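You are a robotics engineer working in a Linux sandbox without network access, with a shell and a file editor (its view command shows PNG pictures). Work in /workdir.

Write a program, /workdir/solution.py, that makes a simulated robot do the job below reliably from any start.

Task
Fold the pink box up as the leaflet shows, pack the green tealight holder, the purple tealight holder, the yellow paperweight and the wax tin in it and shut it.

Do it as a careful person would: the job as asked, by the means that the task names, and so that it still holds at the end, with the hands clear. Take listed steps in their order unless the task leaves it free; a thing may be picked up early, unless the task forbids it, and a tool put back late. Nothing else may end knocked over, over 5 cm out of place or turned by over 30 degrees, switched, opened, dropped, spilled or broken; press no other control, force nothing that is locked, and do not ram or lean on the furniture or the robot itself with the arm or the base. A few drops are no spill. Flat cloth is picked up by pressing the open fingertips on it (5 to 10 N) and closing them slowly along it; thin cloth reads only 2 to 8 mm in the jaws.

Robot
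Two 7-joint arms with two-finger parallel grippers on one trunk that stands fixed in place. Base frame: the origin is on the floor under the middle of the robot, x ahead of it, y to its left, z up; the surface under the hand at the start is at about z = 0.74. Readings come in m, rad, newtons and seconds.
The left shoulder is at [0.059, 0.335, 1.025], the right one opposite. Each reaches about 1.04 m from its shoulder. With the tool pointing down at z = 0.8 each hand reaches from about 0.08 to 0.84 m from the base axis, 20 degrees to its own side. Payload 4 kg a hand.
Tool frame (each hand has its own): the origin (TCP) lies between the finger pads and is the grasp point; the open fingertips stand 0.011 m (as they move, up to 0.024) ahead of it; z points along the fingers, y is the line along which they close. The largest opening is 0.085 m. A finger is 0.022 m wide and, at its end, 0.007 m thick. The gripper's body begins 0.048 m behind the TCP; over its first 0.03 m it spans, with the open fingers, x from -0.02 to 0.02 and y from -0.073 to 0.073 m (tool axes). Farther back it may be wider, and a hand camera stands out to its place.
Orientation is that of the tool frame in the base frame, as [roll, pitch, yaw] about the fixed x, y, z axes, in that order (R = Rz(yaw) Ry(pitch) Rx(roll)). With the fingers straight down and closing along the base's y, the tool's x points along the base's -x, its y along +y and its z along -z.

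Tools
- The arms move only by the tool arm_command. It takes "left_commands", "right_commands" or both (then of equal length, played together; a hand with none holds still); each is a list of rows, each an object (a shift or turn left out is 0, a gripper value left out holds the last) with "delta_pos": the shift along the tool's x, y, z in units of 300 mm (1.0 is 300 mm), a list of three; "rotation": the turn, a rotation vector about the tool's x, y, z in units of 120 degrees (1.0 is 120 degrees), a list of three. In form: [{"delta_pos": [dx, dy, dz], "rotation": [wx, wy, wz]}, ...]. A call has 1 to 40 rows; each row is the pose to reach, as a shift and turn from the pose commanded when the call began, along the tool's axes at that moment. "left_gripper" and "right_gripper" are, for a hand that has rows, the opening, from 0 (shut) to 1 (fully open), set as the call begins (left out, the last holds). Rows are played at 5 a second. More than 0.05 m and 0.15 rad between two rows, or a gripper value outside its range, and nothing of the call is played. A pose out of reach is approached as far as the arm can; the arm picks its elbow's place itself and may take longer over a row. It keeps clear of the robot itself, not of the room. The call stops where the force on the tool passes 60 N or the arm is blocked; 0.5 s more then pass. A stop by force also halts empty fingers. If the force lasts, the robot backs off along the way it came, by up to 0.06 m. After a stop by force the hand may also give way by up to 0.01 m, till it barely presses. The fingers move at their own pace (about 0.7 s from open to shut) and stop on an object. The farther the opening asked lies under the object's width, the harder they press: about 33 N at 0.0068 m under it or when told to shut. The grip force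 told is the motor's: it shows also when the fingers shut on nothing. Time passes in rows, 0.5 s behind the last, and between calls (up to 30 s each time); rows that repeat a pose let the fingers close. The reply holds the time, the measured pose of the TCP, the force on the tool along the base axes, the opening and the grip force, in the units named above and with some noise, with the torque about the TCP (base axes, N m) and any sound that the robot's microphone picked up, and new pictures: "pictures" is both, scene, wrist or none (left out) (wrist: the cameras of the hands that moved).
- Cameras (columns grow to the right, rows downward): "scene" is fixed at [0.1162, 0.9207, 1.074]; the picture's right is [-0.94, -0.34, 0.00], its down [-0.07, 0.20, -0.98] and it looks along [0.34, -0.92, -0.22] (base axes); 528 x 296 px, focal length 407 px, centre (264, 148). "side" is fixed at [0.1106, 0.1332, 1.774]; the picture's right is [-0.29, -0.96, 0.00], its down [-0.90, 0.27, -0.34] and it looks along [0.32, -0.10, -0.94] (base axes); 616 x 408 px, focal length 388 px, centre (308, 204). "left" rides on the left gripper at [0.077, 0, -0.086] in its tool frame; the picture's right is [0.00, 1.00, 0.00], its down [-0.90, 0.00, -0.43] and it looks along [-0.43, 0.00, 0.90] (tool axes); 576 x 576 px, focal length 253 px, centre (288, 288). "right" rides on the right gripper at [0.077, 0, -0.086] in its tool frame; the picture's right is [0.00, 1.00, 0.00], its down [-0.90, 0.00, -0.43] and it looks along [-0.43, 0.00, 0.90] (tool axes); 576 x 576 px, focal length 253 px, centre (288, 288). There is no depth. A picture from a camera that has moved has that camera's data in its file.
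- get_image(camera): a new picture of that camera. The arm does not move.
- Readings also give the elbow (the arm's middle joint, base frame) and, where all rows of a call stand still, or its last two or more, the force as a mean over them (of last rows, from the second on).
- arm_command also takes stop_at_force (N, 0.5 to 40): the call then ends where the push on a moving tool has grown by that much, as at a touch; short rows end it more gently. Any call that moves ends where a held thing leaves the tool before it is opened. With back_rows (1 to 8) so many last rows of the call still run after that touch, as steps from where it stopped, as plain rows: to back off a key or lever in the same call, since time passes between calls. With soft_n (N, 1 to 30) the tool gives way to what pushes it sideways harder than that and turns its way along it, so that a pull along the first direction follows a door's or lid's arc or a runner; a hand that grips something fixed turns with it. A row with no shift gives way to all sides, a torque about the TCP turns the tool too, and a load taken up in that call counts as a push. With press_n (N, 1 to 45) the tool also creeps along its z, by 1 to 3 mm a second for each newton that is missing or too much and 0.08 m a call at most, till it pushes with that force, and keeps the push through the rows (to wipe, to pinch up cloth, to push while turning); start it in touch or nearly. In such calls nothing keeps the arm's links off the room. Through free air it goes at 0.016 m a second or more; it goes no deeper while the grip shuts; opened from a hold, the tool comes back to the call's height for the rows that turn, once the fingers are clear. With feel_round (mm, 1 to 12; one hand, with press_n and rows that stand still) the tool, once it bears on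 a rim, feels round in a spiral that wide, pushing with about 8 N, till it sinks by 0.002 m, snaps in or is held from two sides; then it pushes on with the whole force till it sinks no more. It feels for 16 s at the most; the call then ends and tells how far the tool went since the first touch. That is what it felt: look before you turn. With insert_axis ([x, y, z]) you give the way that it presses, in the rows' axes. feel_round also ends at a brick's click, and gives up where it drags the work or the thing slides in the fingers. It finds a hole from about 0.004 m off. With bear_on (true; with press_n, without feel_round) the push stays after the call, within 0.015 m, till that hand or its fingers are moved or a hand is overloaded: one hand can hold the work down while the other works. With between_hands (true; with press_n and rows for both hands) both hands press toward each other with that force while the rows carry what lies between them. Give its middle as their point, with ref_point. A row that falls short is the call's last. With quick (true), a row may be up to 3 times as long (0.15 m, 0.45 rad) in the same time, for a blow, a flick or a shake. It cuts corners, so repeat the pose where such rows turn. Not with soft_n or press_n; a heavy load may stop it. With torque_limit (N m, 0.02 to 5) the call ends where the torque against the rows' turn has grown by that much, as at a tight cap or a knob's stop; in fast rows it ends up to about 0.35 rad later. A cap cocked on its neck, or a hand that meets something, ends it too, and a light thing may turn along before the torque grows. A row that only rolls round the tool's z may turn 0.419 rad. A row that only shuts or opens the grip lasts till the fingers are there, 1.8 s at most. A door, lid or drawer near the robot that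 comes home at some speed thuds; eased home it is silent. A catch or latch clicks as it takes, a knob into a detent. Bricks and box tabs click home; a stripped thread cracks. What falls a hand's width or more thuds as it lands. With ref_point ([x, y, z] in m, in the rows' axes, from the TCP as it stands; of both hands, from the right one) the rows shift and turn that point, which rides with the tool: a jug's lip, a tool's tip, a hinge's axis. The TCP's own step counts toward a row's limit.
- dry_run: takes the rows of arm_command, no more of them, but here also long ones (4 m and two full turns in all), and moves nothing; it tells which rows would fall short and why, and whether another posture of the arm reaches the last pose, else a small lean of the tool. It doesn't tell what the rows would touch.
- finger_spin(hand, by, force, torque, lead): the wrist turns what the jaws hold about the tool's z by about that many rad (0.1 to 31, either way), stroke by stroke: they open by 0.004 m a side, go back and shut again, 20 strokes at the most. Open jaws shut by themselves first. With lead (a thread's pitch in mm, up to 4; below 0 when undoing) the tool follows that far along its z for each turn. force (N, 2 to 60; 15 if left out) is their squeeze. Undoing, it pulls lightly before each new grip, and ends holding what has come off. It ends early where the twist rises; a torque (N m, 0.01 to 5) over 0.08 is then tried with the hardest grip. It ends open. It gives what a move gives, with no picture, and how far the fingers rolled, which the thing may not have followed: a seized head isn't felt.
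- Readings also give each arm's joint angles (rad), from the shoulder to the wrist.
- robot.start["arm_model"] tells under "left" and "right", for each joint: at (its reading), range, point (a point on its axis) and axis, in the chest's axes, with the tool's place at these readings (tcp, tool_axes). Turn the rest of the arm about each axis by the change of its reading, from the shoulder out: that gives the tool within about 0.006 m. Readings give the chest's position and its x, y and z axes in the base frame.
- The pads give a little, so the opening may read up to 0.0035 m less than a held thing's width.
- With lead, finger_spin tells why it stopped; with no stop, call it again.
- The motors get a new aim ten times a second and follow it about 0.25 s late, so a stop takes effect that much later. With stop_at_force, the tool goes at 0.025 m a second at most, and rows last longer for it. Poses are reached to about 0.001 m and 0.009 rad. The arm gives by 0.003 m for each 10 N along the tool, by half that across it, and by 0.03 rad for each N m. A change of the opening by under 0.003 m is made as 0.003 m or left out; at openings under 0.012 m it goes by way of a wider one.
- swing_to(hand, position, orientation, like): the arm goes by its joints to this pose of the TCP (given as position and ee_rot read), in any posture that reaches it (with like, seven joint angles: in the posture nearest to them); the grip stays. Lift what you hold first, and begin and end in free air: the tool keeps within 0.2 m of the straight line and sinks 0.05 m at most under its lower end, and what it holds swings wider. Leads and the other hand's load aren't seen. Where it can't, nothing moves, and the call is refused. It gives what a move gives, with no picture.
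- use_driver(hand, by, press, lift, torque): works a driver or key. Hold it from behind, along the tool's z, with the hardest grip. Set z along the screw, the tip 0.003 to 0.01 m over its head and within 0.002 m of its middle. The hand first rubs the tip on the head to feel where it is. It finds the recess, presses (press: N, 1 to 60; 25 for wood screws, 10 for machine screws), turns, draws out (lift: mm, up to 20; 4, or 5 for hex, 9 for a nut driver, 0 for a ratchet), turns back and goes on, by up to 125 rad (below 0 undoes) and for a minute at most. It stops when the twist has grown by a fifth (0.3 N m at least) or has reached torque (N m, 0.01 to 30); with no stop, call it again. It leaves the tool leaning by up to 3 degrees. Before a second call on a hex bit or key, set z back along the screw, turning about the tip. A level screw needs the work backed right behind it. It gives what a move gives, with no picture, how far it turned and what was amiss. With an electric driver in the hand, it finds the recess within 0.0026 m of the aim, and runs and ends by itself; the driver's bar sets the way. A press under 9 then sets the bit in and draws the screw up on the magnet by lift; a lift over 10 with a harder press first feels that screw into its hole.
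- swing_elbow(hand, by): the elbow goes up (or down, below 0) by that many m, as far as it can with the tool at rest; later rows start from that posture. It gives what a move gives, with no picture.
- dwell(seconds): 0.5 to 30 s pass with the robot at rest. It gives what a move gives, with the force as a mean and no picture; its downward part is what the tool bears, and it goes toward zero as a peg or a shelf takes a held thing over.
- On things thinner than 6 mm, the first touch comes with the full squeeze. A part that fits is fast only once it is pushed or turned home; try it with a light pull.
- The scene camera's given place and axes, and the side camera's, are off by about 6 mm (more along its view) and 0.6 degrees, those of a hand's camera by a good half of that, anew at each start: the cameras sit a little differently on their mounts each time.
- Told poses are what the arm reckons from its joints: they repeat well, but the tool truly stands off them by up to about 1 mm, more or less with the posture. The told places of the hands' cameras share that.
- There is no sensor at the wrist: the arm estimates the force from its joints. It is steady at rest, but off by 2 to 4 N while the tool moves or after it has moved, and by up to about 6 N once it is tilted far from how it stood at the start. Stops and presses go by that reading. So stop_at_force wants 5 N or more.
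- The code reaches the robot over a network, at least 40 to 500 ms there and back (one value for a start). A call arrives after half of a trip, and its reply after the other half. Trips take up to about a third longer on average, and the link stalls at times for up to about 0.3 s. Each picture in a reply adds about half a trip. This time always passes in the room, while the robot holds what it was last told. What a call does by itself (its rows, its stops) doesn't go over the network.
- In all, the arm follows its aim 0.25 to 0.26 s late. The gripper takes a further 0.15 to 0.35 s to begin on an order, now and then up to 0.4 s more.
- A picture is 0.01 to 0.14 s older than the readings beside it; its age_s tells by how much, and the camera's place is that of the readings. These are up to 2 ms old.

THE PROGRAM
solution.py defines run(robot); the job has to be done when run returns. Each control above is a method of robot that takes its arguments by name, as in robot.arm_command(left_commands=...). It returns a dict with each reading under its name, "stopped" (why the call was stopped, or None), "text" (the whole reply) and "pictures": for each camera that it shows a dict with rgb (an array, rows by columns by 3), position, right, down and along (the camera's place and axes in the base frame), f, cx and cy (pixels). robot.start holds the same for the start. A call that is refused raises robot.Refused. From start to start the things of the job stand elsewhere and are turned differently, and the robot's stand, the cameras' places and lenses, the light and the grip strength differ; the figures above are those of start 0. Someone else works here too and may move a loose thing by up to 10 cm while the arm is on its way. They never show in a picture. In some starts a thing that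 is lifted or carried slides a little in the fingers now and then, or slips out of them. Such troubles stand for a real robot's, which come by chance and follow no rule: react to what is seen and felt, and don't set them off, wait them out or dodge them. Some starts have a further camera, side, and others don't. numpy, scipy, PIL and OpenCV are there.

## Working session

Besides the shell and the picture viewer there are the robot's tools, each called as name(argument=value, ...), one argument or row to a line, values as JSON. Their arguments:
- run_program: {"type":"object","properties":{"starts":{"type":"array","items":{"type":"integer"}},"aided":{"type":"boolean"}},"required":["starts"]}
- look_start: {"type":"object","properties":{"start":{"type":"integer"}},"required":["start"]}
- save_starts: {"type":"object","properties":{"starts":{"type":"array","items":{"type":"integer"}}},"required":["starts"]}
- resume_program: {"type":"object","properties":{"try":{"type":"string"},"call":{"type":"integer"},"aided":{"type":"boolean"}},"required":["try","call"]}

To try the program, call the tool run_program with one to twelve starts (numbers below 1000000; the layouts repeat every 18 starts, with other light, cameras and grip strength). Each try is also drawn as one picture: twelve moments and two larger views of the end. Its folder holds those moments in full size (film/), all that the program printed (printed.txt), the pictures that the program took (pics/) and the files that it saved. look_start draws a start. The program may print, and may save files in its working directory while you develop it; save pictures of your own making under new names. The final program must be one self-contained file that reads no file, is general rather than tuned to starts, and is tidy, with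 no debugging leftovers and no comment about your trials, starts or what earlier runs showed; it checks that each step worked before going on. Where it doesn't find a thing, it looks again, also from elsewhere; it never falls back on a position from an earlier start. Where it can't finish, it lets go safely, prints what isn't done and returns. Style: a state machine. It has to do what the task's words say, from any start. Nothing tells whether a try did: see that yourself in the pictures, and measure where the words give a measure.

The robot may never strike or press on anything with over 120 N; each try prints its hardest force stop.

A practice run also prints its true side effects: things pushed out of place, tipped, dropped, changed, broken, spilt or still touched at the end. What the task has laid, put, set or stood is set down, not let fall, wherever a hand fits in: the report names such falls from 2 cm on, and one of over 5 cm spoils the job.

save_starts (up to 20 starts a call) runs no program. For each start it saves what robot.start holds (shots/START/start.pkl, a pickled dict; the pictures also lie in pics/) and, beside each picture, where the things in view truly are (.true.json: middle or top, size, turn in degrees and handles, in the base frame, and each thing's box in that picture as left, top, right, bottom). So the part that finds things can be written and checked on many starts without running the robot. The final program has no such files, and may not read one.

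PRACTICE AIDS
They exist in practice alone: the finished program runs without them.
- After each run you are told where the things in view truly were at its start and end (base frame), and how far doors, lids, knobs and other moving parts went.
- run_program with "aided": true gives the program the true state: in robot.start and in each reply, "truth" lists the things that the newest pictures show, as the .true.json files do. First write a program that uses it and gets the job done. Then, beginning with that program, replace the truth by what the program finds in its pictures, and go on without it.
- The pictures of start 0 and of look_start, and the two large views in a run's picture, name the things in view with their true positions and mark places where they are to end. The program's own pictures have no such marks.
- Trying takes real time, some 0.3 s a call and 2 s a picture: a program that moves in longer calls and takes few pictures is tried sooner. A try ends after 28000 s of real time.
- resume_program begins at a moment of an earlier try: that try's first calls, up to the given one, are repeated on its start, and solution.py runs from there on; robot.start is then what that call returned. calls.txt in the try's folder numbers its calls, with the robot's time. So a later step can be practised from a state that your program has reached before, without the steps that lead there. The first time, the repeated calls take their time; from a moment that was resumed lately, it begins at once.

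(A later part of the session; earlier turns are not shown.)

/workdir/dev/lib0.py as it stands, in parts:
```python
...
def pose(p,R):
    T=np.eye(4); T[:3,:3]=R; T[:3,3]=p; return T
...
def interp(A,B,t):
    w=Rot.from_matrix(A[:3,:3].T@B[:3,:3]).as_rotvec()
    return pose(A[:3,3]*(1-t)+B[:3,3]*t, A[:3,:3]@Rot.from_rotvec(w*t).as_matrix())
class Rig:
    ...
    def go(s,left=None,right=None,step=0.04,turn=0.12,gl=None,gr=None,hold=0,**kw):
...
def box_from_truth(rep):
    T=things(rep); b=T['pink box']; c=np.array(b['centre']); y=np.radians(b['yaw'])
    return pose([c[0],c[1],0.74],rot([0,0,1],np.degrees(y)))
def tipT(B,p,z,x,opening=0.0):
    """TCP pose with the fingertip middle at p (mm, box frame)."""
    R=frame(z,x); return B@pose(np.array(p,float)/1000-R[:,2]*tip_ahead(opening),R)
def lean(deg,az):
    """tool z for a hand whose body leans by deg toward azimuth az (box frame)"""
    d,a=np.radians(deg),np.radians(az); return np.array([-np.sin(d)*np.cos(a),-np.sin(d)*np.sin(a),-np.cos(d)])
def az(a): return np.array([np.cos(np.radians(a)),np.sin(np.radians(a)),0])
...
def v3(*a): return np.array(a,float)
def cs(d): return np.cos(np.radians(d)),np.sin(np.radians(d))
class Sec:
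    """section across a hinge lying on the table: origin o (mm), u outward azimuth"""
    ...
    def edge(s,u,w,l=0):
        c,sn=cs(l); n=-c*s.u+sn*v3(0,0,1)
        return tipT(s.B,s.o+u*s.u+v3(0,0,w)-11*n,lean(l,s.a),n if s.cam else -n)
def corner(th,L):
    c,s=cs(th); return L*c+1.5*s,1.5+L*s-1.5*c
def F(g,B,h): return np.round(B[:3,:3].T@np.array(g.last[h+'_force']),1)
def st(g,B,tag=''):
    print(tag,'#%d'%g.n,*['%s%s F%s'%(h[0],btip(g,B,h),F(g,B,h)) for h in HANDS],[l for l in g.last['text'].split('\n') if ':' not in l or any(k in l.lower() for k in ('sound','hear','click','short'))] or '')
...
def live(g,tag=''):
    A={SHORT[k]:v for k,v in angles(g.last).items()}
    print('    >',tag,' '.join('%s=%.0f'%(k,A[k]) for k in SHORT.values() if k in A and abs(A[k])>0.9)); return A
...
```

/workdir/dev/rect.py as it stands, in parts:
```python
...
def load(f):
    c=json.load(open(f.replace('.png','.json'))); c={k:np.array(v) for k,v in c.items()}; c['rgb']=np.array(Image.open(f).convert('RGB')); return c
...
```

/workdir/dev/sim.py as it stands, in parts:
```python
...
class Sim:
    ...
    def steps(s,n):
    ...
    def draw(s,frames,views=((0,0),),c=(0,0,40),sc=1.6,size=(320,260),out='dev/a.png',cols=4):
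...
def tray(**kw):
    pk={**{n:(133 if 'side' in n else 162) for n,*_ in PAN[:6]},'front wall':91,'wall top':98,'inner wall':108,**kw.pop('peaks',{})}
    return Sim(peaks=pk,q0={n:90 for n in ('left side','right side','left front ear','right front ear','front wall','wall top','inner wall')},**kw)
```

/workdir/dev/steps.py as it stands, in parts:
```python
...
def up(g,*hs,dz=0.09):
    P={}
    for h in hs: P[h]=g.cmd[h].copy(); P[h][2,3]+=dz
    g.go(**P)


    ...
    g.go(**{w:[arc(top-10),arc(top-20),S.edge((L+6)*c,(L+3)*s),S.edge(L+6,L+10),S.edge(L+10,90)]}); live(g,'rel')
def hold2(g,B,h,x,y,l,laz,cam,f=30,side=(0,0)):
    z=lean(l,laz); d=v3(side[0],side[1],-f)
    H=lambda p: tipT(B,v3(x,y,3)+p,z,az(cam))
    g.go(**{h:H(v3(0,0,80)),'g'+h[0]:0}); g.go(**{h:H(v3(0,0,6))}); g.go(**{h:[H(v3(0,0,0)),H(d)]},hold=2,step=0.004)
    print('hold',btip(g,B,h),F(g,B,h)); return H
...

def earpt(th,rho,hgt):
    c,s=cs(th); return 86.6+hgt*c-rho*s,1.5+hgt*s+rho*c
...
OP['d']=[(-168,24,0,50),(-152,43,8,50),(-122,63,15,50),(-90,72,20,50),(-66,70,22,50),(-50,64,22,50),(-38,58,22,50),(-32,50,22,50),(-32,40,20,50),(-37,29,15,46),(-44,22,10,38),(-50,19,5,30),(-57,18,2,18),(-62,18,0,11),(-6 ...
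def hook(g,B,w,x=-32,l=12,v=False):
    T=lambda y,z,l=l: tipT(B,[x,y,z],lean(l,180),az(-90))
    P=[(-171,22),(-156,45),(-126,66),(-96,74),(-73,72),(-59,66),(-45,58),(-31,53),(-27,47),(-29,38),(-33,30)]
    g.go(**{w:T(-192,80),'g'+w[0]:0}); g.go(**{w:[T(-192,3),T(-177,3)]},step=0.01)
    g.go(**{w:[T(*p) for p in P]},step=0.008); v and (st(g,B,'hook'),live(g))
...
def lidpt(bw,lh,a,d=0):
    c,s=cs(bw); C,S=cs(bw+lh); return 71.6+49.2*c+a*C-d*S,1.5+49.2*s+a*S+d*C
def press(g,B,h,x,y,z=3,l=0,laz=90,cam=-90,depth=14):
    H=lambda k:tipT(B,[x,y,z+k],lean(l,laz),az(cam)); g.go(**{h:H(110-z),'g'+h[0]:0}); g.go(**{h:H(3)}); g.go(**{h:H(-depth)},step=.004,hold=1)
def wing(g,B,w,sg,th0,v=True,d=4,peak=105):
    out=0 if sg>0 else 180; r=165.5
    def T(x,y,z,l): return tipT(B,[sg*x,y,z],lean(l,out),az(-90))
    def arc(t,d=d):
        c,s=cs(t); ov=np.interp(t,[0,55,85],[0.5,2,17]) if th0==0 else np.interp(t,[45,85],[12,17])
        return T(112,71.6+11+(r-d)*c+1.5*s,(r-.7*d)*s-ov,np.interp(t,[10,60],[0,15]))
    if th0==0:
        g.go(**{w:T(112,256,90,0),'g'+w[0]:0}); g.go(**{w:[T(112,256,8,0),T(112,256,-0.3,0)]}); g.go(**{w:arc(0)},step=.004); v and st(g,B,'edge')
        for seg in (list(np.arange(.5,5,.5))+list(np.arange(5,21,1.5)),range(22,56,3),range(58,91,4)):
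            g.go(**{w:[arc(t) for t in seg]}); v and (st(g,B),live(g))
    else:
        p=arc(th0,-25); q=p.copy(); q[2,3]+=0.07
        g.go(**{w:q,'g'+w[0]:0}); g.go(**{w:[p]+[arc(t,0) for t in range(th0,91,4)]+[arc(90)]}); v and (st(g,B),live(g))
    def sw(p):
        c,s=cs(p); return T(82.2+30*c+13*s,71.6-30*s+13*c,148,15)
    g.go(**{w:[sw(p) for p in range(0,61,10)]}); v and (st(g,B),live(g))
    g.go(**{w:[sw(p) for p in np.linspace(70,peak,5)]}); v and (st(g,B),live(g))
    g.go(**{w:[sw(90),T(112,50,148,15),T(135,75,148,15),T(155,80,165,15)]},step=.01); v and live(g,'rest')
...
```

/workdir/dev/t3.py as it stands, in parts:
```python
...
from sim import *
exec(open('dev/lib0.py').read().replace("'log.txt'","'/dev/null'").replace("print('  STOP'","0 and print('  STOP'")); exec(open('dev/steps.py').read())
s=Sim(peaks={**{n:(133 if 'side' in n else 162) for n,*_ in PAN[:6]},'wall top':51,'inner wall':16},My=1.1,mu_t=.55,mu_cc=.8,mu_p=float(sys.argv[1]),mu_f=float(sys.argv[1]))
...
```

```bash
cd /workdir && ls runs runs/025_start7 runs/025_start7/pics | head -80; cat shots/7/pics/000_scene.true.json | head -c 5000
```

```text
runs:
002_start17
003_start17
004_start17
005_start17
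006_start17
007_start17
008_start17
009_start17
010_start7
011_start7
012_start7
013_start7
014_start7
015_start7
016_start7
017_start7
018_start7
019_start7
020_start3
020_start7
021_start7
022_start7
023_start7
024_start7
025_start7
026_start7

runs/025_start7:
calls.txt
film
film.png
log.txt
pics
printed.txt
solution.py

runs/025_start7/pics:
124_side.json
124_side.png
125_right.json
125_right.png
126_left.json
126_left.png
127_scene.json
127_scene.png
132_right.json
132_right.png
135_side.json
135_side.png
144_side.json
144_side.png
145_right.json
145_right.png
{"time_s": 0.0, "things": [{"name": "pink box", "centre": [0.427, 0.036, 0.741], "size": [0.173, 0.143, 0.003], "yaw": -103.0, "tilt": 0, "foot_top_z": [0.74, 0.743], "box": [216, 165, 305, 216]}, {"name": "green tealight holder", "centre": [0.514, 0.244, 0.751], "size": [0.052, 0.052, 0.022], "yaw": 124.0, "tilt": 0, "foot_top_z": [0.74, 0.762], "box": [173, 217, 200, 241]}, {"name": "pink box inside", "top": [0.429, 0.035, 0.743], "size": [0.146, 0.106], "yaw": -103.0}, {"name": "purple tealight holder", "centre": [0.476, -0.268, 0.751], "size": [0.052, 0.052, 0.022], "yaw": -67.0, "tilt": 0, "foot_top_z": [0.74, 0.762], "box": [273, 125, 289, 138]}, {"name": "yellow paperweight", "centre": [0.383, -0.204, 0.749], "size": [0.056, 0.048, 0.018], "yaw": 157.0, "tilt": 0, "foot_top_z": [0.74, 0.758], "box": [296, 139, 314, 153]}, {"name": "wax tin", "centre": [0.367, 0.279, 0.749], "size": [0.046, 0.046, 0.018], "yaw": -1.0, "tilt": 0, "foot_top_z": [0.74, 0.758], "box": [235, 247, 260, 271]}, {"name": "pink box right back ear", "centre": [0.495, -0.094, 0.741], "handles": [[0.517, -0.095, 0.741]], "moves": "turns", "axis": [-0.23, -0.97, 0.0], "pivot": [0.468, -0.089, 0.741], "now": 0.0, "shut_open": [90.0, 0.0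], "box": [242, 154, 267, 165]}, {"name": "pink box right lid wing", "centre": [0.59, -0.106, 0.741], "handles": [[0.597, -0.122, 0.741]], "moves": "turns", "axis": [-0.97, 0.23, 0.0], "pivot": [0.591, -0.087, 0.741], "now": 0.0, "shut_open": [90.0, 0.0], "box": [207, 145, 241, 160]}, {"name": "pink box left side", "centre": [0.453, 0.144, 0.741], "moves": "turns", "axis": [0.97, -0.23, 0.0], "pivot": [0.447, 0.12, 0.741], "now": 0.0, "shut_open": [90.0, 0.0], "box": [204, 196, 266, 228]}, {"name": "pink box left front ear", "centre": [0.358, 0.166, 0.741], "handles": [[0.333, 0.162, 0.741]], "moves": "turns", "axis": [0.23, 0.97, 0.0], "pivot": [0.386, 0.16, 0.741], "now": -0.0, "shut_open": [90.0, 0.0], "box": [254, 216, 289, 236]}, {"name": "pink box left back ear", "centre": [0.546, 0.122, 0.741], "handles": [[0.564, 0.107, 0.741]], "moves": "turns", "axis": [-0.23, -0.97, 0.0], "pivot": [0.519, 0.129, 0.741], "now": 0.0, "shut_open": [90.0, 0.0], "box": [189, 189, 217, 206]}, {"name": "pink box right side", "centre": [0.402, -0.073, 0.741], "moves": "turns", "axis": [-0.97, 0.23, 0.0], "pivot": [0.408, -0.049, 0.741], "now": 0.0, "shut_open": [90.0, 0.0], "box": [259, 158, 313, 180]}, {"name": "pink box back wall", "centre": [0.521, 0.014, 0.741], "moves": "turns", "axis": [-0.23, -0.97, 0.0], "pivot": [0.497, 0.019, 0.741], "now": -0.0, "shut_open": [90.0, 0.0], "box": [201, 160, 257, 196]}, {"name": "pink box lid", "centre": [0.61, -0.007, 0.741], "moves": "turns", "axis": [-0.23, -0.97, 0.0], "pivot": [0.545, 0.008, 0.741], "now": 0.0, "shut_open": [90.0, 0.0], "box": [163, 148, 241, 188]}, {"name": "pink box left lid wing", "centre": [0.635, 0.09, 0.741], "handles": [[0.65, 0.101, 0.741]], "moves": "turns", "axis": [0.97, -0.23, 0.0], "pivot": [0.628, 0.073, 0.741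], "now": 0.0, "shut_open": [90.0, 0.0], "box": [157, 174, 200, 191]}, {"name": "pink box lid flap", "centre": [0.694, -0.027, 0.741], "handles": [[0.706, -0.03, 0.741]], "moves": "turns", "axis": [-0.23, -0.97, 0.0], "pivot": [0.674, -0.022, 0.741], "now": 0.0, "shut_open": [90.0, 0.0], "box": [157, 147, 202, 172]}]}
```

```bash
cd /workdir && ls pics start0 start0/pics dev; ls runs/0*/pics | wc -l; cat runs/025_start7/calls.txt | sed -n '105,116p' | cut -c1-200
```

```text
dev:
a.png
b.png
e1.py
e2.py
e3.py
e4.py
e5.py
e6.py
fit0.py
fit1.py
lib0.py
m.py
rect.py
side0.png
side1.png
sim.py
steps.py
t1.py
t2.py
t3.py
t4.py

pics:

start0:
pics

start0/pics:
000_left.json
000_left.png
000_right.json
000_right.png
000_scene.json
000_scene.png
000_side.json
000_side.png
501
105 212.4 s get_image
106 216.1 s arm_command
107 217.1 s arm_command
108 218.5 s arm_command
109 219.6 s arm_command
110 220.8 s arm_command
111 221.9 s arm_command
112 223.3 s arm_command
113 223.6 s get_image
114 224.0 s get_image
```

View /workdir/start0/pics/000_side.png

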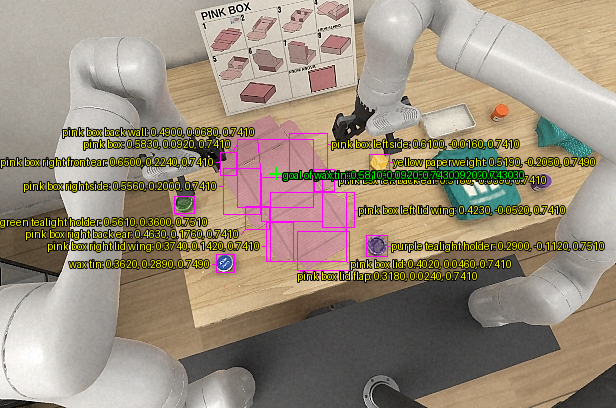

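View /workdir/runs/025_start7/pics/124_side.png

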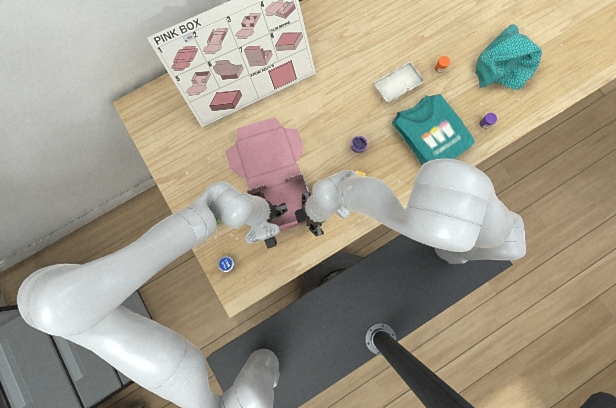

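```bash
cd /workdir
cat > dev/lay.py <<'E'
import json,glob,numpy as np,pickle
LAY={}
for s in range(18):
    T={}
    for f in glob.glob('shots/%d/pics/*.true.json'%s):
        for t in json.load(open(f))['things']: T[t['name']]=t
    LAY[s]=T
if __name__=='__main__':
  for s,T in LAY.items():
    b=T['pink box']; c=np.array(b['centre'][:2]); y=np.radians(b['yaw']); R=np.array([[np.cos(y),-np.sin(y)],[np.sin(y),np.cos(y)]])
    W=lambda x,y:np.round(c+R@[x/1000,y/1000],2)
    S=pickle.load(open('shots/%d/start.pkl'%s,'rb'))
    print(s,c,b['yaw'],'flap',W(0,300),'front',W(0,-185),'side' in S['pictures'],[tuple(int(v) for v in R.T@(np.array(T[n]['centre'][:2])-c)*1000) if n in T else None for n in ('green tealight holder','purple tealight holder','yellow paperweight','wax tin')],b['size'])
E
python3 dev/lay.py
```

```text
0 [0.583 0.092] 104.0 flap [0.29 0.02] front [0.76 0.14] True [(265, -43), (-127, 333), (-272, 133), (244, 166)] [0.173, 0.143, 0.003]
1 [ 0.383 -0.089] -72.0 flap [0.67 0.  ] front [ 0.21 -0.15] True [(-275, 30), (210, -125), (247, 13), (-198, 134)] [0.173, 0.143, 0.003]
2 [ 0.41  -0.066] -101.0 flap [ 0.7  -0.12] front [ 0.23 -0.03] True [(-206, 149), (290, 159), (342, -23), (-196, -160)] [0.173, 0.143, 0.003]
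3 [0.441 0.016] -95.0 flap [ 0.74 -0.01] front [0.26 0.03] True [(-266, -67), (278, -16), (170, 193), (-214, 70)] [0.173, 0.143, 0.003]
4 [ 0.522 -0.041] -92.0 flap [ 0.82 -0.05] front [ 0.34 -0.03] True [(-267, -170), (-142, -213), (183, -93), (-208, -24)] [0.173, 0.143, 0.003]
5 [0.513 0.056] -75.0 flap [0.8  0.13] front [0.33 0.01] True [(-260, -15), (265, -155), (189, -131), (-223, 197)] [0.173, 0.143, 0.003]
6 [ 0.405 -0.029] -61.0 flap [0.67 0.12] front [ 0.24 -0.12] True [(-247, 171), (204, -105), (225, 33), (-215, 23)] [0.173, 0.143, 0.003]
7 [0.427 0.036] -103.0 flap [ 0.72 -0.03] front [0.25 0.08] True [(-222, 37), (285, 116), (243, 11), (-223, -113)] [0.173, 0.143, 0.003]
8 [0.51  0.003] -108.0 flap [ 0.8  -0.09] front [0.33 0.06] True [(-234, 82), (216, 140), (347, 76), (-205, -104)] [0.173, 0.143, 0.003]
9 [0.483 0.058] -77.0 flap [0.78 0.13] front [0.3  0.02] True [(-277, -24), (140, -198), (212, -90), (-196, -39)] [0.173, 0.143, 0.003]
10 [0.507 0.036] -84.0 flap [0.81 0.07] front [0.32 0.02] True [(-214, -53), (267, 85), (332, -25), (-218, 95)] [0.173, 0.143, 0.003]
11 [ 0.493 -0.002] -71.0 flap [0.78 0.1 ] front [ 0.32 -0.06] True [(-325, -8), (183, 153), (303, 62), (-268, 112)] [0.173, 0.143, 0.003]
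12 [ 0.565 -0.034] -43.0 flap [0.77 0.19] front [ 0.44 -0.17] True [(-309, 72), (286, 79), (166, -52), (-179, 16)] [0.173, 0.143, 0.003]
13 [0.486 0.017] -104.0 flap [ 0.78 -0.06] front [0.31 0.06] True [(-226, 40), (211, 19), (295, 67), (-168, -175)] [0.173, 0.143, 0.003]
14 [ 0.502 -0.031] -60.0 flap [0.76 0.12] front [ 0.34 -0.12] True [(-223, 8), (15, -245), (198, -186), (-242, 193)] [0.173, 0.143, 0.003]
15 [0.578 0.003] -51.0 flap [0.81 0.19] front [ 0.43 -0.11] True [(-190, -49), (239, 57), (301, -31), (-259, 38)] [0.173, 0.143, 0.003]
16 [ 0.379 -0.018] -78.0 flap [0.67 0.04] front [ 0.2  -0.06] True [(-261, 62), (193, -101), (294, 100), (-255, 200)] [0.173, 0.143, 0.003]
17 [ 0.443 -0.035] -88.0 flap [ 0.74 -0.02] front [ 0.26 -0.04] True [(-188, 265), (237, -109), (174, 46), (-221, 74)] [0.173, 0.143, 0.003]
```

```bash
cd /workdir && python3 - <<'E'
s=open('dev/steps.py').read()
# drop obsolete routines
import re
def cut(s,a,b): i=s.index(a); j=s.index(b); return s[:i]+s[j:]
s=cut(s,'def hold2(','def earpt(')
s=cut(s,"OP={'a'","def hook(")
s=s[:s.index('def wing(')]
s+='''
def fold(g,B,w,S,L,peak,v=False,d0=8,probe=False):
    g.go(**{w:S.edge(L+7,80),'g'+w[0]:0})
    def arc(t): d=d0-t/20; c,s=cs(t); return S.edge((L-d)*c,-0.8+(L-0.7*d)*s)
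    g.go(**{w:[S.edge(L+7,8),S.edge(L+7,-0.3)]}); g.go(**{w:arc(0)},step=0.004); v and st(g,B,'edge')
    g.go(**{w:[arc(t) for t in list(np.arange(1.5,15,1.5))+list(np.arange(15,61,2.5))]}); v and live(g)
    def under(t,d=10):
        l=np.interp(t,[30,90,130,160],[0,15,15,10]); u,z=corner(t,L); c,s=cs(l)
        if t<90-l: return S.edge(u-d*s,z-d*c,l)
        u,z=corner(t,np.interp(t,[120,160],[L-d,L-3])); return S.edge(u,z,l)
    P=[arc(45),S.edge(L-5,L*.57),S.edge(L+4,L*.4),S.edge(L+3,6)]+[under(t) for t in np.arange(20,peak+1,5)]
    g.go(**{w:P},hold=1); v and (st(g,B,'flat'),live(g))
    g.go(**{w:[under(t) for t in np.arange(peak-10,.57*peak-12,-10)]+[S.edge(30,70)]}); v and live(g,'rest')
def raise_back(g,B,w,x=-20,v=False,d=4,cam=-90,l=10):
    out=180 if w=='left' else 0; L=222.7
    def T(y,z): return tipT(B,[x,y+11,z],lean(np.interp(z,[10,150],[0,l]),out),az(cam))
    def arc(t): c,s=cs(t); return T(71.6+(L-d)*c,(L-d)*s-np.interp(t,[0,30,80],[.5,3,25]))
    g.go(**{w:T(302,80),'g'+w[0]:0}); g.go(**{w:[T(302,8),T(302,-.3)]}); g.go(**{w:arc(0)},step=.004); v and st(g,B,'edge')
    for seg in (np.arange(.4,5,.4),np.arange(5,21,1.),range(22,56,3),range(58,96,4)):
        g.go(**{w:[arc(t) for t in seg]}); v and (st(g,B),live(g))
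    g.go(**{w:[arc(85),arc(70),T(170,225),T(170,245)]}); v and live(g,'rest')
def lay(g,B,w,x=-40,a=70,cam=0,v=False,l=10):
    out=180 if w=='left' else 0
    def T(t,dz=0): y,z=lidpt(t,0,a,1.5); return tipT(B,[x,y,z+dz],lean(l,out),az(cam))
    g.go(**{w:[T(47,90),T(47,15)]+[T(t) for t in range(45,-1,-5)]}); g.go(**{w:T(0,-12)},step=.004); v and (st(g,B,'laid'),live(g))
def close(g,B,w,h,b0=15,th=60,v=False,x=-15,l=15,e=22,peak=102):
    sg=-1 if w=='left' else 1; out=90-90*sg
    def T(y,z): return tipT(B,[-sg*x,y,z],lean(l,out),az(-90))
    front=lambda y,z:T(y+11,z); back=lambda y,z:T(y-11,z)
    def rear(b):
        y,z=lidpt(b,0,132.8); c,s=cs(b+th+15); return front(y+max(0,40.7*c),z+np.interp(b,[0,25],[10,-14]))
    p=rear(b0); q=front(305,lidpt(b0,0,132.8)[1]-5); r=q.copy(); r[2,3]+=.1
    g.go(**{w:r,'g'+w[0]:0}); g.go(**{w:[q]+[rear(b) for b in range(b0,91,5)]}); v and live(g,'upright')
    on=lambda al:front(*lidpt(90,90-al,120,-1.5))
    g.go(**{w:[on(a) for a in range(85,54,-5)]}); v and live(g,'55')
    H=lambda y,z:tipT(B,[-sg*40,y,z],lean(20,180-out),az(-90))
    p=g.cmd[h].copy(); p[2,3]+=.02
    g.go(**{h:[p,tipT(B,[-sg*150,-68,90],lean(20,180-out),az(-90)),tipT(B,[-sg*150,110,90],lean(20,180-out),az(-90)),H(110,40),H(84.5,25)]}); v and live(g,'fence')
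    g.go(**{w:[on(a) for a in range(50,24,-5)]}); v and live(g,'25')
    def fl(al,t,e=e):
        y,z=lidpt(90,90-al,132.8); c,s=cs(180-al+t); return back(y+e*c+1.5*s,z+e*s-1.5*c)
    y,z=lidpt(90,65,132.8)
    g.go(**{w:[back(y,z+1.5),fl(25,th+10)]},step=.008); v and live(g,'on flap')
    g.go(**{w:[fl(25,t) for t in np.linspace(th+15,peak,5)]}); v and (st(g,B),live(g,'pushed'))
    g.go(**{w:[fl(a,peak-(max(0,16-a))*.5) for a in (22,19,16,14,12)]}); v and (st(g,B),live(g,'in'))
    y,z=lidpt(90,78,132.8)
    g.go(**{w:[back(-72,58),back(-72,z+15),T(-48,z+15)]},step=.01); v and live(g,'off')
    g.go(**{w:[T(-48,z),T(-48,48)]},step=.006,hold=1); v and (st(g,B),live(g,'pressed'))
    up(g,w); g.go(**{h:[H(100,25),H(100,120)]}); v and live(g,'end')
'''
open('dev/steps.py','w').write(s)
t=open('dev/t4.py').read()
t=t[:t.index("if __name__")]
open('dev/th.py','w').write(t)
E
cat > dev/t4.py <<'E'
exec(open('dev/th.py').read())
s=tray(My=1.05,mu_t=.5,mu_cc=.8,mu_p=1.1,mu_f=1.)
g=Rig(s); B=box_from_truth(s.start)
press(g,B,'right',20,-10,l=15,laz=-45); raise_back(g,B,'left',v=True); lay(g,B,'left',v=True)
up(g,'right'); live(g); B=B
fold(g,B,'right',Sec(B,(82.2,203),0,False),41,170,v=True)
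print(len(s.film)); s.draw([5,6,7,8,9,10,12,13,17,18,19,20],views=((20,20),),c=(0,120,100),sc=.8)
E
time python3 dev/t4.py
```

```text
edge #6 l[-20.  305.2   0. ] F[0.  7.2 1. ] r[ 20.  -10.1   5.2] F[ 0.   0.  30.8] 
 #7 l[-20.1 304.3  17.5] F[-0.2  7.   0.2] r[ 20.  -10.3   5.2] F[ 0.  -0.2 30.8] 
    >  bw=2 lid=3 flap=0 Lw=-0 Rw=-0 [-0. -0.] 0.0 0
 #8 l[-20.1 291.4  73.3] F[-0.2  6.1  1.3] r[ 20.  -10.3   5.2] F[ 0.  -0.3 30.8] 
    >  bw=8 lid=14 flap=3 Lw=-0 Rw=-0 [-0. -0.] 0.1 0
 #9 l[-20.  208.6 165. ] F[ 0.   1.  -0.2] r[ 20.  -10.3   5.2] F[ 0.  -0.2 30.8] 
    >  bw=11 lid=53 flap=3 Lw=-0 Rw=-0 [-0. -1.] 0.1 0
 #10 l[-20.   67.9 193.2] F[0.1 0.9 0.2] r[ 20.  -10.2   5.2] F[ 0.  -0.1 30.8] 
    >  bw=34 lid=75 flap=2 Lw=0 Rw=0 [-0. -1.] 0.1 0
    > rest bw=11 lid=35 flap=-0 Lw=-0 Rw=-0 [-0. -1.] 0.1 0
laid #13 l[-40.  191.3   4.4] F[ 0.1  1.  25.6] r[ 20.  -10.1   5.2] F[ 0.   0.  30.8] 
    >  bw=0 lid=0 flap=0 Lw=0 Rw=0 [-0. -1.] 0.1 0
    >  bw=2 lid=19 flap=0 Lw=1 Rw=0 [-2.  6.] -0.4 22
edge #17 l[-35.2 192.    5.6] F[ 0.4 -1.8  2. ] r[126.2 213.5  23.8] F[ 0.7 21.8 51. ] 
    >  bw=55 lid=7 flap=-0 Lw=-0 Rw=-0 [90. 89.] 35.0 60
flat #19 l[-35.3 191.9   5.5] F[0. 0. 0.] r[ 55.8 201.7   5. ] F[0.1 0.  0.2] 
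    >  bw=28 lid=32 flap=-0 Lw=-0 Rw=-0 [66. 70.] 24.1 59
    > rest bw=28 lid=32 flap=-0 Lw=-0 Rw=-0 [66. 70.] 24.3 59
20Traceback (most recent call last):
  File "/workdir/dev/t4.py", line 7, in <module>
    print(len(s.film)); s.draw([5,6,7,8,9,10,12,13,17,18,19,20],views=((20,20),),c=(0,120,100),sc=.8)
                        ~~~~~~^^^^^^^^^^^^^^^^^^^^^^^^^^^^^^^^^^^^^^^^^^^^^^^^^^^^^^^^^^^^^^^^^^^^^^^
  File "/workdir/dev/sim.py", line 112, in draw
    P,M=s.film[i]
        ~~~~~~^^^
IndexError: list index out of range

real	0m6.522s
user	0m6.378s
sys	0m0.143s
```

```bash
cd /workdir && python3 - <<'E'
s=open('dev/steps.py').read()
s=s[:s.index('def raise_back(')]
s+='''
def swing(g,B,w,b0=0,th=55,v=False,x=-15,l=15,top=92):
    sg=-1 if w=='left' else 1; out=90-90*sg
    front=lambda y,z:tipT(B,[-sg*x,y+11,z],lean(l,out),az(-90))
    def rear(b):
        y,z=lidpt(b,0,132.8,-1.5); c,s=cs(b+th+18); return front(y+max(0,40.7*c),z+np.interp(b,[0,35],[12,-14]))
    y,z=lidpt(b0,0,132.8); y+=max(0,40.7*cs(b0+th)[0])+15; z+=np.interp(b0,[0,35],[12,-14])
    g.go(**{w:front(y,z+70),'g'+w[0]:0}); g.go(**{w:[front(y,z),rear(b0)]},step=.01)
    for a,b in ((0,15),(15,45),(45,top)):
        if b>b0: g.go(**{w:[rear(t) for t in np.arange(max(a,b0),b+1,2.5)]}); v and live(g,'sw%d'%b)
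    return front,rear
def lay(g,B,w,x=-40,a=70,cam=-90,v=False,l=10):
    out=180 if w=='left' else 0
    def T(t,dz=0): y,z=lidpt(t,0,a,1.5); return tipT(B,[x,y-11,z+dz],lean(l,out),az(cam))
    g.go(**{w:[T(47,130),T(47,15)]+[T(t) for t in range(45,-1,-5)]}); g.go(**{w:T(0,-12)},step=.004); v and (st(g,B,'laid'),live(g))
def close(g,B,w,h,b0=15,th=60,v=False,x=-15,l=15,e=22,peak=102):
    sg=-1 if w=='left' else 1; out=90-90*sg
    def T(y,z): return tipT(B,[-sg*x,y,z],lean(l,out),az(-90))
    back=lambda y,z:T(y-11,z)
    front,rear=swing(g,B,w,b0,th,v,x,l,90)
    on=lambda al:front(*lidpt(90,90-al,120,-1.5))
    g.go(**{w:[on(a) for a in range(85,59,-5)]}); v and live(g,'60')
    H=lambda x,y,z:tipT(B,[-sg*x,y,z],lean(20,180-out),az(-90))
    p=g.cmd[h].copy(); p[2,3]+=.02
    g.go(**{h:[p,H(150,-68,75),H(150,110,75),H(50,110,40),H(50,84.5,25)]}); v and live(g,'fence')
    g.go(**{w:[on(a) for a in range(55,24,-5)]}); v and live(g,'25')
    def fl(al,t,e=e):
        y,z=lidpt(90,90-al,132.8); c,s=cs(180-al+t); return back(y+e*c+1.5*s,z+e*s-1.5*c)
    y,z=lidpt(90,65,132.8)
    g.go(**{w:[back(y,z+1.5),fl(25,th+10)]},step=.008); v and live(g,'on flap')
    g.go(**{w:[fl(25,t) for t in np.linspace(th+15,peak,5)]}); v and (st(g,B),live(g,'pushed'))
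    g.go(**{w:[fl(a,peak-(max(0,16-a))*.5) for a in (22,19,16,14,12)]}); v and (st(g,B),live(g,'in'))
    y,z=lidpt(90,78,132.8)
    g.go(**{w:[back(-72,58),back(-72,z+15),T(-48,z+15)]},step=.01); v and live(g,'off')
    g.go(**{w:[T(-48,z),T(-48,48)]},step=.006,hold=1); v and (st(g,B),live(g,'pressed'))
    up(g,w); g.go(**{h:[H(50,100,25),H(50,100,120)]}); v and live(g,'end')
'''
open('dev/steps.py','w').write(s)
E
cat > dev/t4.py <<'E'
exec(open('dev/th.py').read())
s=tray(My=1.05,mu_t=.5,mu_cc=.8,mu_p=1.1,mu_f=1.,peaks={'lid flap':110,'left lid wing':170,'right lid wing':170},items=[(x,y) for x in (-.033,.033) for y in (-.027,.029)])
g=Rig(s); B=box_from_truth(s.start)
press(g,B,'right',60,-68,z=52,l=25,laz=0,cam=0,depth=8)
close(g,B,'left','right',b0=0,th=57,v=True)
print(len(s.film),s.maxf); s.draw([4,5,6,7,8,9,10,11,12,13,14,15],views=((10,10),),c=(0,80,100),sc=.8)
E
time python3 dev/t4.py
```

```text
    > sw15 bw=6 lid=7 flap=80 Lw=91 Rw=91 [-0. -0.] 0.1 0
    > sw45 bw=4 lid=45 flap=72 Lw=91 Rw=91 [-0. -1.] 0.2 0
    > sw90 bw=-0 lid=31 flap=57 Lw=91 Rw=91 [-0. -1.] 0.3 0
    > 60 bw=-0 lid=31 flap=57 Lw=91 Rw=91 [-0. -1.] 0.3 0
    > fence bw=0 lid=31 flap=57 Lw=91 Rw=91 [-0. -1.] 0.3 0
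    > 25 bw=-0 lid=31 flap=57 Lw=91 Rw=91 [-0. -1.] 0.3 0
    > on flap bw=-0 lid=31 flap=57 Lw=91 Rw=91 [-0. -1.] 0.3 0
 #13 l[-15.  -66.2  85.7] F[0. 0. 0.] r[50.  84.5 25. ] F[0. 0. 0.] 
    > pushed bw=-0 lid=31 flap=57 Lw=91 Rw=91 [-0. -1.] 0.3 0
 #14 l[-15.  -71.6  56.4] F[0. 0. 0.] r[50.  84.5 25. ] F[0. 0. 0.] 
    > in bw=-0 lid=31 flap=57 Lw=91 Rw=91 [-0. -1.] 0.3 0
    > off bw=-0 lid=31 flap=57 Lw=91 Rw=91 [-0. -1.] 0.3 0
 #16 l[-15. -48.  48.] F[0. 0. 0.] r[50.  84.5 25. ] F[0. 0. 0.] 
    > pressed bw=-0 lid=31 flap=57 Lw=91 Rw=91 [-0. -1.] 0.3 0
    > end bw=-0 lid=31 flap=57 Lw=91 Rw=91 [-0. -1.] 0.3 0
18 23.460834715289497
real	0m6.134s
user	0m6.063s
sys	0m0.106s
```

```bash
cd /workdir && python3 - <<'E'
s=open('dev/steps.py').read()
a=s.index('def swing('); b=s.index('def lay('); c=s.index('def close(')
s=s[:a]+'''def swing(g,B,w,b0=0,th=55,v=False,x=-15,l=15,top=92):
    sg=-1 if w=='left' else 1; out=90-90*sg
    front=lambda y,z:tipT(B,[-sg*x,y+11,z],lean(l,out),az(-90))
    def rear(b):
        y,z=lidpt(b,0,132.8,-1.5); return front(y,z-16)
    y,z=lidpt(b0,0,132.8); y+=20
    g.go(**{w:front(y,z+70),'g'+w[0]:0}); g.go(**{w:[front(y,z-16),rear(b0)]},step=.01)
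    g.go(**{w:[rear(t) for t in np.arange(b0,top+1,2.5)]}); v and live(g,'swung')
    return front,rear
def hoist(g,B,w,v=False,x=-15,back=False,l0=15,l1=40,e=14,cam=0):
    sg=-1 if w=='left' else 1; G='g'+w[0]
    def T(y,z,l,op): return tipT(B,[-sg*x,y,z],lean(l,-90),az(cam),op/1000)
    def held(b,l=None):
        l=np.interp(b,[0,90],[5,l1]) if l is None else l; y,z=lidpt(b,0,133.5); c,s=cs(l); return T(y-e*s,z+e*c,l,3)
    g.go(**{w:T(268,90,0,50),G:50/85}); g.go(**{w:[T(268,e+2,0,50),T(250,e+2,0,50)]},step=.01); g.go(**{w:held(0),G:0},step=.002,hold=3)
    v and (print(round(g.last[w+'_opening']*1000,1),F(g,B,w),end=''),live(g,'pinched'))
    g.go(**{w:[held(b) for b in range(0,46,3)]}); v and (st(g,B),live(g))
    g.go(**{w:[held(b) for b in range(48,91,3)]}); v and (st(g,B),live(g))
    if back:
        g.go(**{w:[held(b) for b in range(87,-1,-3)]+[held(0,l0+5)]}); v and (st(g,B),live(g,'back'))
    else:
        g.go(**{w:[held(b,np.interp(b,[48,90],[15,l1])) for b in range(87,47,-3)]}); p=g.cmd[w]; g.go(**{w:p,G:.4},hold=3)
        g.go(**{w:p@pose([0,0,-.06],np.eye(3))}); v and live(g,'rest')
'''+s[c:]
open('dev/steps.py','w').write(s)
E
cat > dev/t4.py <<'E'
exec(open('dev/th.py').read())
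s=tray(My=1.05,mu_t=.5,mu_cc=.8,mu_p=1.1,mu_f=1.,peaks={'lid flap':110,'left lid wing':170,'right lid wing':170},items=[(x,y) for x in (-.033,.033) for y in (-.027,.029)])
g=Rig(s); B=box_from_truth(s.start)
press(g,B,'right',60,-68,z=52,l=25,laz=0,cam=0,depth=10)
hoist(g,B,'left',v=True); n=len(s.film)
close(g,B,'left','right',b0=40,th=57,v=True)
print(len(s.film),s.maxf); s.draw(range(n+1,n+13),views=((10,10),),c=(0,40,100),sc=.9)
E
time python3 dev/t4.py
```

```text
2.4 [ 0.2 -1.   2. ]    > pinched bw=-0 lid=0 flap=94 Lw=91 Rw=91 [-0.  0.] -0.0 0
 #7 l[-15.1 196.2 143.7] F[-0.2  1.4  0. ] r[ 60.  -68.   56.3] F[ 0.  -0.2 27.2] 
    >  bw=37 lid=9 flap=66 Lw=91 Rw=91 [-0.  0.] 0.0 1
 #8 l[-15.1  63.3 195.3] F[-0.2  1.3  0.6] r[ 60.  -67.8  56.3] F[ 0.   0.4 27.1] 
    >  bw=84 lid=7 flap=40 Lw=91 Rw=91 [-0.  0.] 0.1 0
    > rest bw=38 lid=-1 flap=57 Lw=91 Rw=91 [-0.  0.] 0.1 0
    > swung bw=84 lid=8 flap=57 Lw=91 Rw=91 [-0. -0.] 0.2 0
    > 60 bw=91 lid=28 flap=57 Lw=91 Rw=92 [-0. -0.] 0.2 1
    > fence bw=91 lid=42 flap=57 Lw=91 Rw=91 [-4. -6.] -0.4 0
    > 25 bw=90 lid=64 flap=57 Lw=91 Rw=91 [-4. -6.] -0.4 0
    > on flap bw=91 lid=72 flap=57 Lw=91 Rw=91 [ -8. -18.] 4.7 0
 #19 l[-15.  -67.1  86.6] F[ 0.  -1.7  1.8] r[50.  84.5 25. ] F[0. 0. 0.] 
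    > pushed bw=87 lid=79 flap=57 Lw=91 Rw=91 [ -8. -14.] 4.5 0
 #20 l[-14.8 -71.8  61.1] F[ 0.4 -0.5  9. ] r[50.  84.5 25. ] F[0. 0. 0.] 
    > in bw=88 lid=89 flap=25 Lw=91 Rw=91 [ -8. -14.] 4.5 0
    > off bw=86 lid=75 flap=57 Lw=91 Rw=91 [ -9. -17.] 5.0 0
 #22 l[-14.9 -49.5  56.4] F[ 0.1 -2.6 15.9] r[50.  84.5 25. ] F[0. 0. 0.] 
    > pressed bw=88 lid=91 flap=8 Lw=91 Rw=91 [ -9. -16.] 5.0 0
    > end bw=81 lid=59 flap=57 Lw=91 Rw=91 [ -9. -17.] 5.4 0
24 27.129485511076826
real	0m8.750s
user	0m8.888s
sys	0m0.048s
```

View /workdir/dev/a.png

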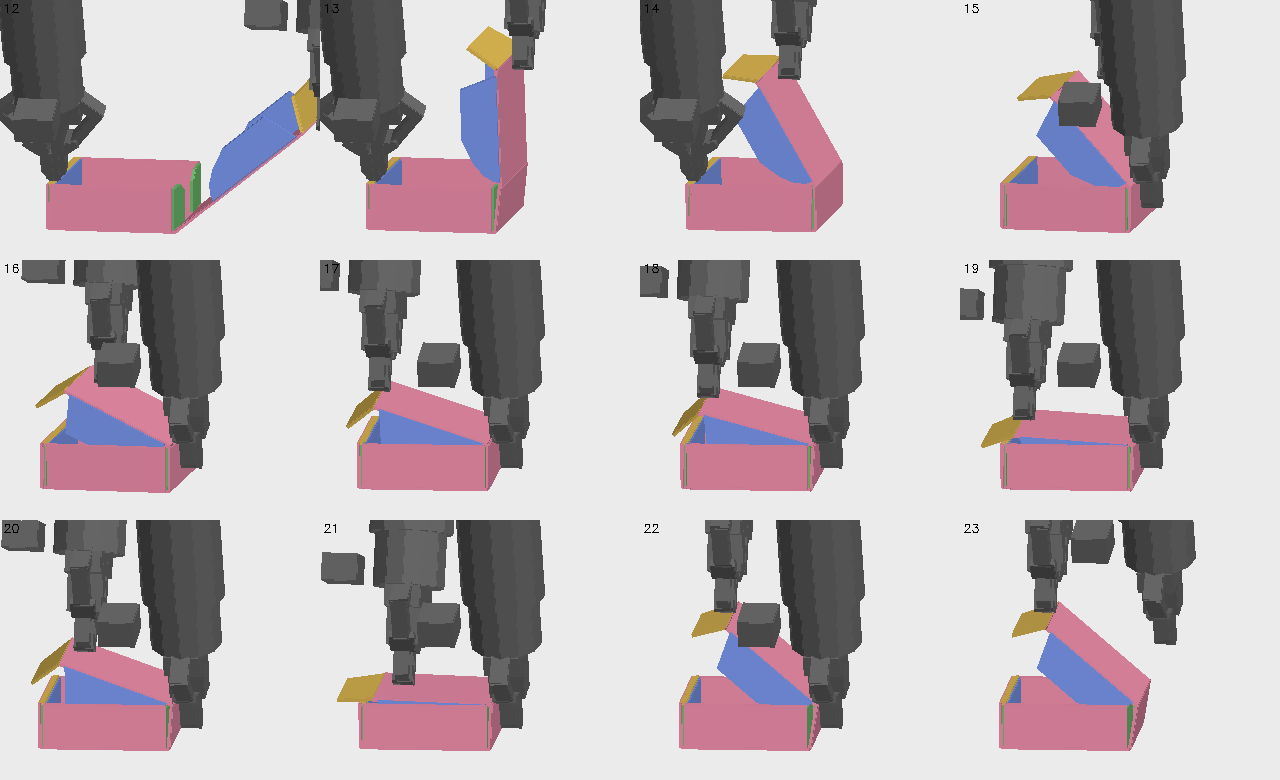

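```bash
cd /workdir && python3 - <<'E'
s=open('dev/steps.py').read()
s=s[:s.index('def close(')]
s+='''def lean2(fwd,side):
    z=v3(-np.tan(np.radians(side)),np.tan(np.radians(fwd)),-1); return z/np.linalg.norm(z)
def hold_front(g,B,h,depth=9):
    sg=1 if h=='right' else -1; H=lambda z:tipT(B,[sg*55,-76,z],lean2(20,sg*15),az(-90))
    g.go(**{h:H(110),'g'+h[0]:0}); g.go(**{h:H(54)}); g.go(**{h:H(50-depth)},step=.004,hold=1)
def close(g,B,w,h,b0=15,th=60,v=False,x=-5,l=15,e=22,peak=104,a1=40):
    sg=-1 if w=='left' else 1; out=90-90*sg
    def T(y,z): return tipT(B,[-sg*x,y,z],lean(l,out),az(-90))
    back=lambda y,z:T(y-11,z)
    front,rear=swing(g,B,w,b0,th,v,x,l,90)
    on=lambda al:front(*lidpt(90,90-al,120,-1.5))
    def fl(al,t,e=e):
        y,z=lidpt(90,90-al,132.8); c,s=cs(180-al+t); return back(y+e*c+1.5*s,z+e*s-1.5*c)
    y,z=lidpt(90,90-a1,132.8)
    g.go(**{w:[on(a) for a in range(85,a1-1,-5)]+[front(y,z+2)]}); v and live(g,'over')
    g.go(**{w:[back(y,z+1.5),fl(a1,th+8)]},step=.008); v and live(g,'on flap')
    H=lambda x,y,z,f=0:tipT(B,[-sg*x,y,z],lean2(f,-sg*15),az(-90),.07)
    p=g.cmd[h].copy(); p[2,3]+=.02
    g.go(**{h:[p,H(190,-90,85,10)]}); g.go(**{h:[H(190,120,85),H(0,140,60,-5),H(0,110,24,-5),H(0,84,24)],'g'+h[0]:70/85}); v and live(g,'fence')
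    g.go(**{w:[fl(a,th+8) for a in range(a1,24,-5)]}); v and live(g,'25')
    g.go(**{w:[fl(25,t) for t in np.linspace(th+15,peak,5)]}); v and (st(g,B),live(g,'pushed'))
    g.go(**{w:[fl(a,peak-(max(0,16-a))*.5) for a in (22,19,16,14,12)]}); v and (st(g,B),live(g,'in'))
    y,z=lidpt(90,78,132.8)
    g.go(**{w:[back(-72,58),back(-72,z+15),T(-48,z+15)]},step=.01); v and live(g,'off')
    g.go(**{w:[T(-48,z),T(-48,46)]},step=.006,hold=1); v and (st(g,B),live(g,'pressed'))
    up(g,w); g.go(**{h:[H(0,100,24),H(0,100,120)]}); v and live(g,'end')
'''
open('dev/steps.py','w').write(s)
E
sed -i "s/^press(g,B,'right',60.*/hold_front(g,B,'right'); st(g,B)/" dev/t4.py; time python3 dev/t4.py
```

```text
 #3 l[-300.     0.   248.8] F[0. 0. 0.] r[ 55.  -76.8  51.2] F[ 0.1 -1.9 19.3] 
2.5 [0.2 3.3 2. ]    > pinched bw=-0 lid=-0 flap=94 Lw=91 Rw=91 [-0.  3.] 0.1 0
 #7 l[-15.  196.2 143.7] F[-0.1  1.4  0.1] r[ 55.  -78.1  48.1] F[ 0.  -4.2 13.5] 
    >  bw=32 lid=18 flap=63 Lw=91 Rw=91 [-0.  4.] 0.2 0
 #8 l[-15.   63.4 194.5] F[ 0.   1.4 -0.9] r[ 55.  -77.9  47.9] F[ 0.  -3.9 13. ] 
    >  bw=81 lid=14 flap=36 Lw=91 Rw=91 [-0.  5.] 0.3 0
    > rest bw=36 lid=4 flap=57 Lw=91 Rw=91 [-0.  7.] 0.4 0
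    > swung bw=81 lid=15 flap=57 Lw=91 Rw=91 [-1.  7.] 1.2 0
    > over bw=91 lid=50 flap=58 Lw=91 Rw=91 [-5.  2.] 5.4 0
    > on flap bw=90 lid=51 flap=63 Lw=91 Rw=91 [-7.  1.] 7.6 0
    > fence bw=91 lid=48 flap=76 Lw=91 Rw=91 [-7. -6.] 5.5 0
    > 25 bw=91 lid=64 flap=79 Lw=91 Rw=91 [-8. -7.] 5.2 0
 #20 l[ -5.6 -69.1  87.1] F[-1.1 -6.7  3.1] r[ 0.6 87.5 24.5] F[1.1 6.9 1.2] 
    > pushed bw=87 lid=68 flap=104 Lw=91 Rw=91 [-8. -6.] 4.3 0
 #21 l[ -5.8 -74.3  57.1] F[-1.5 -6.5  1.6] r[ 0.9 87.1 24.5] F[1.8 6.  1. ] 
    > in bw=87 lid=81 flap=99 Lw=91 Rw=91 [-9. -5.] 2.9 0
    > off bw=87 lid=81 flap=93 Lw=91 Rw=91 [-10.  -7.] 2.1 0
 #23 l[ -5.  -48.9  47.7] F[ 0.  -1.6  3.2] r[-0.  84.  23.9] F[0. 0. 0.] 
    > pressed bw=88 lid=95 flap=85 Lw=91 Rw=91 [-10.  -7.] 2.1 0
    > end bw=88 lid=95 flap=85 Lw=91 Rw=91 [-10.  -7.] 2.1 0
25 19.60763320892024
real	0m7.774s
user	0m7.790s
sys	0m0.091s
```

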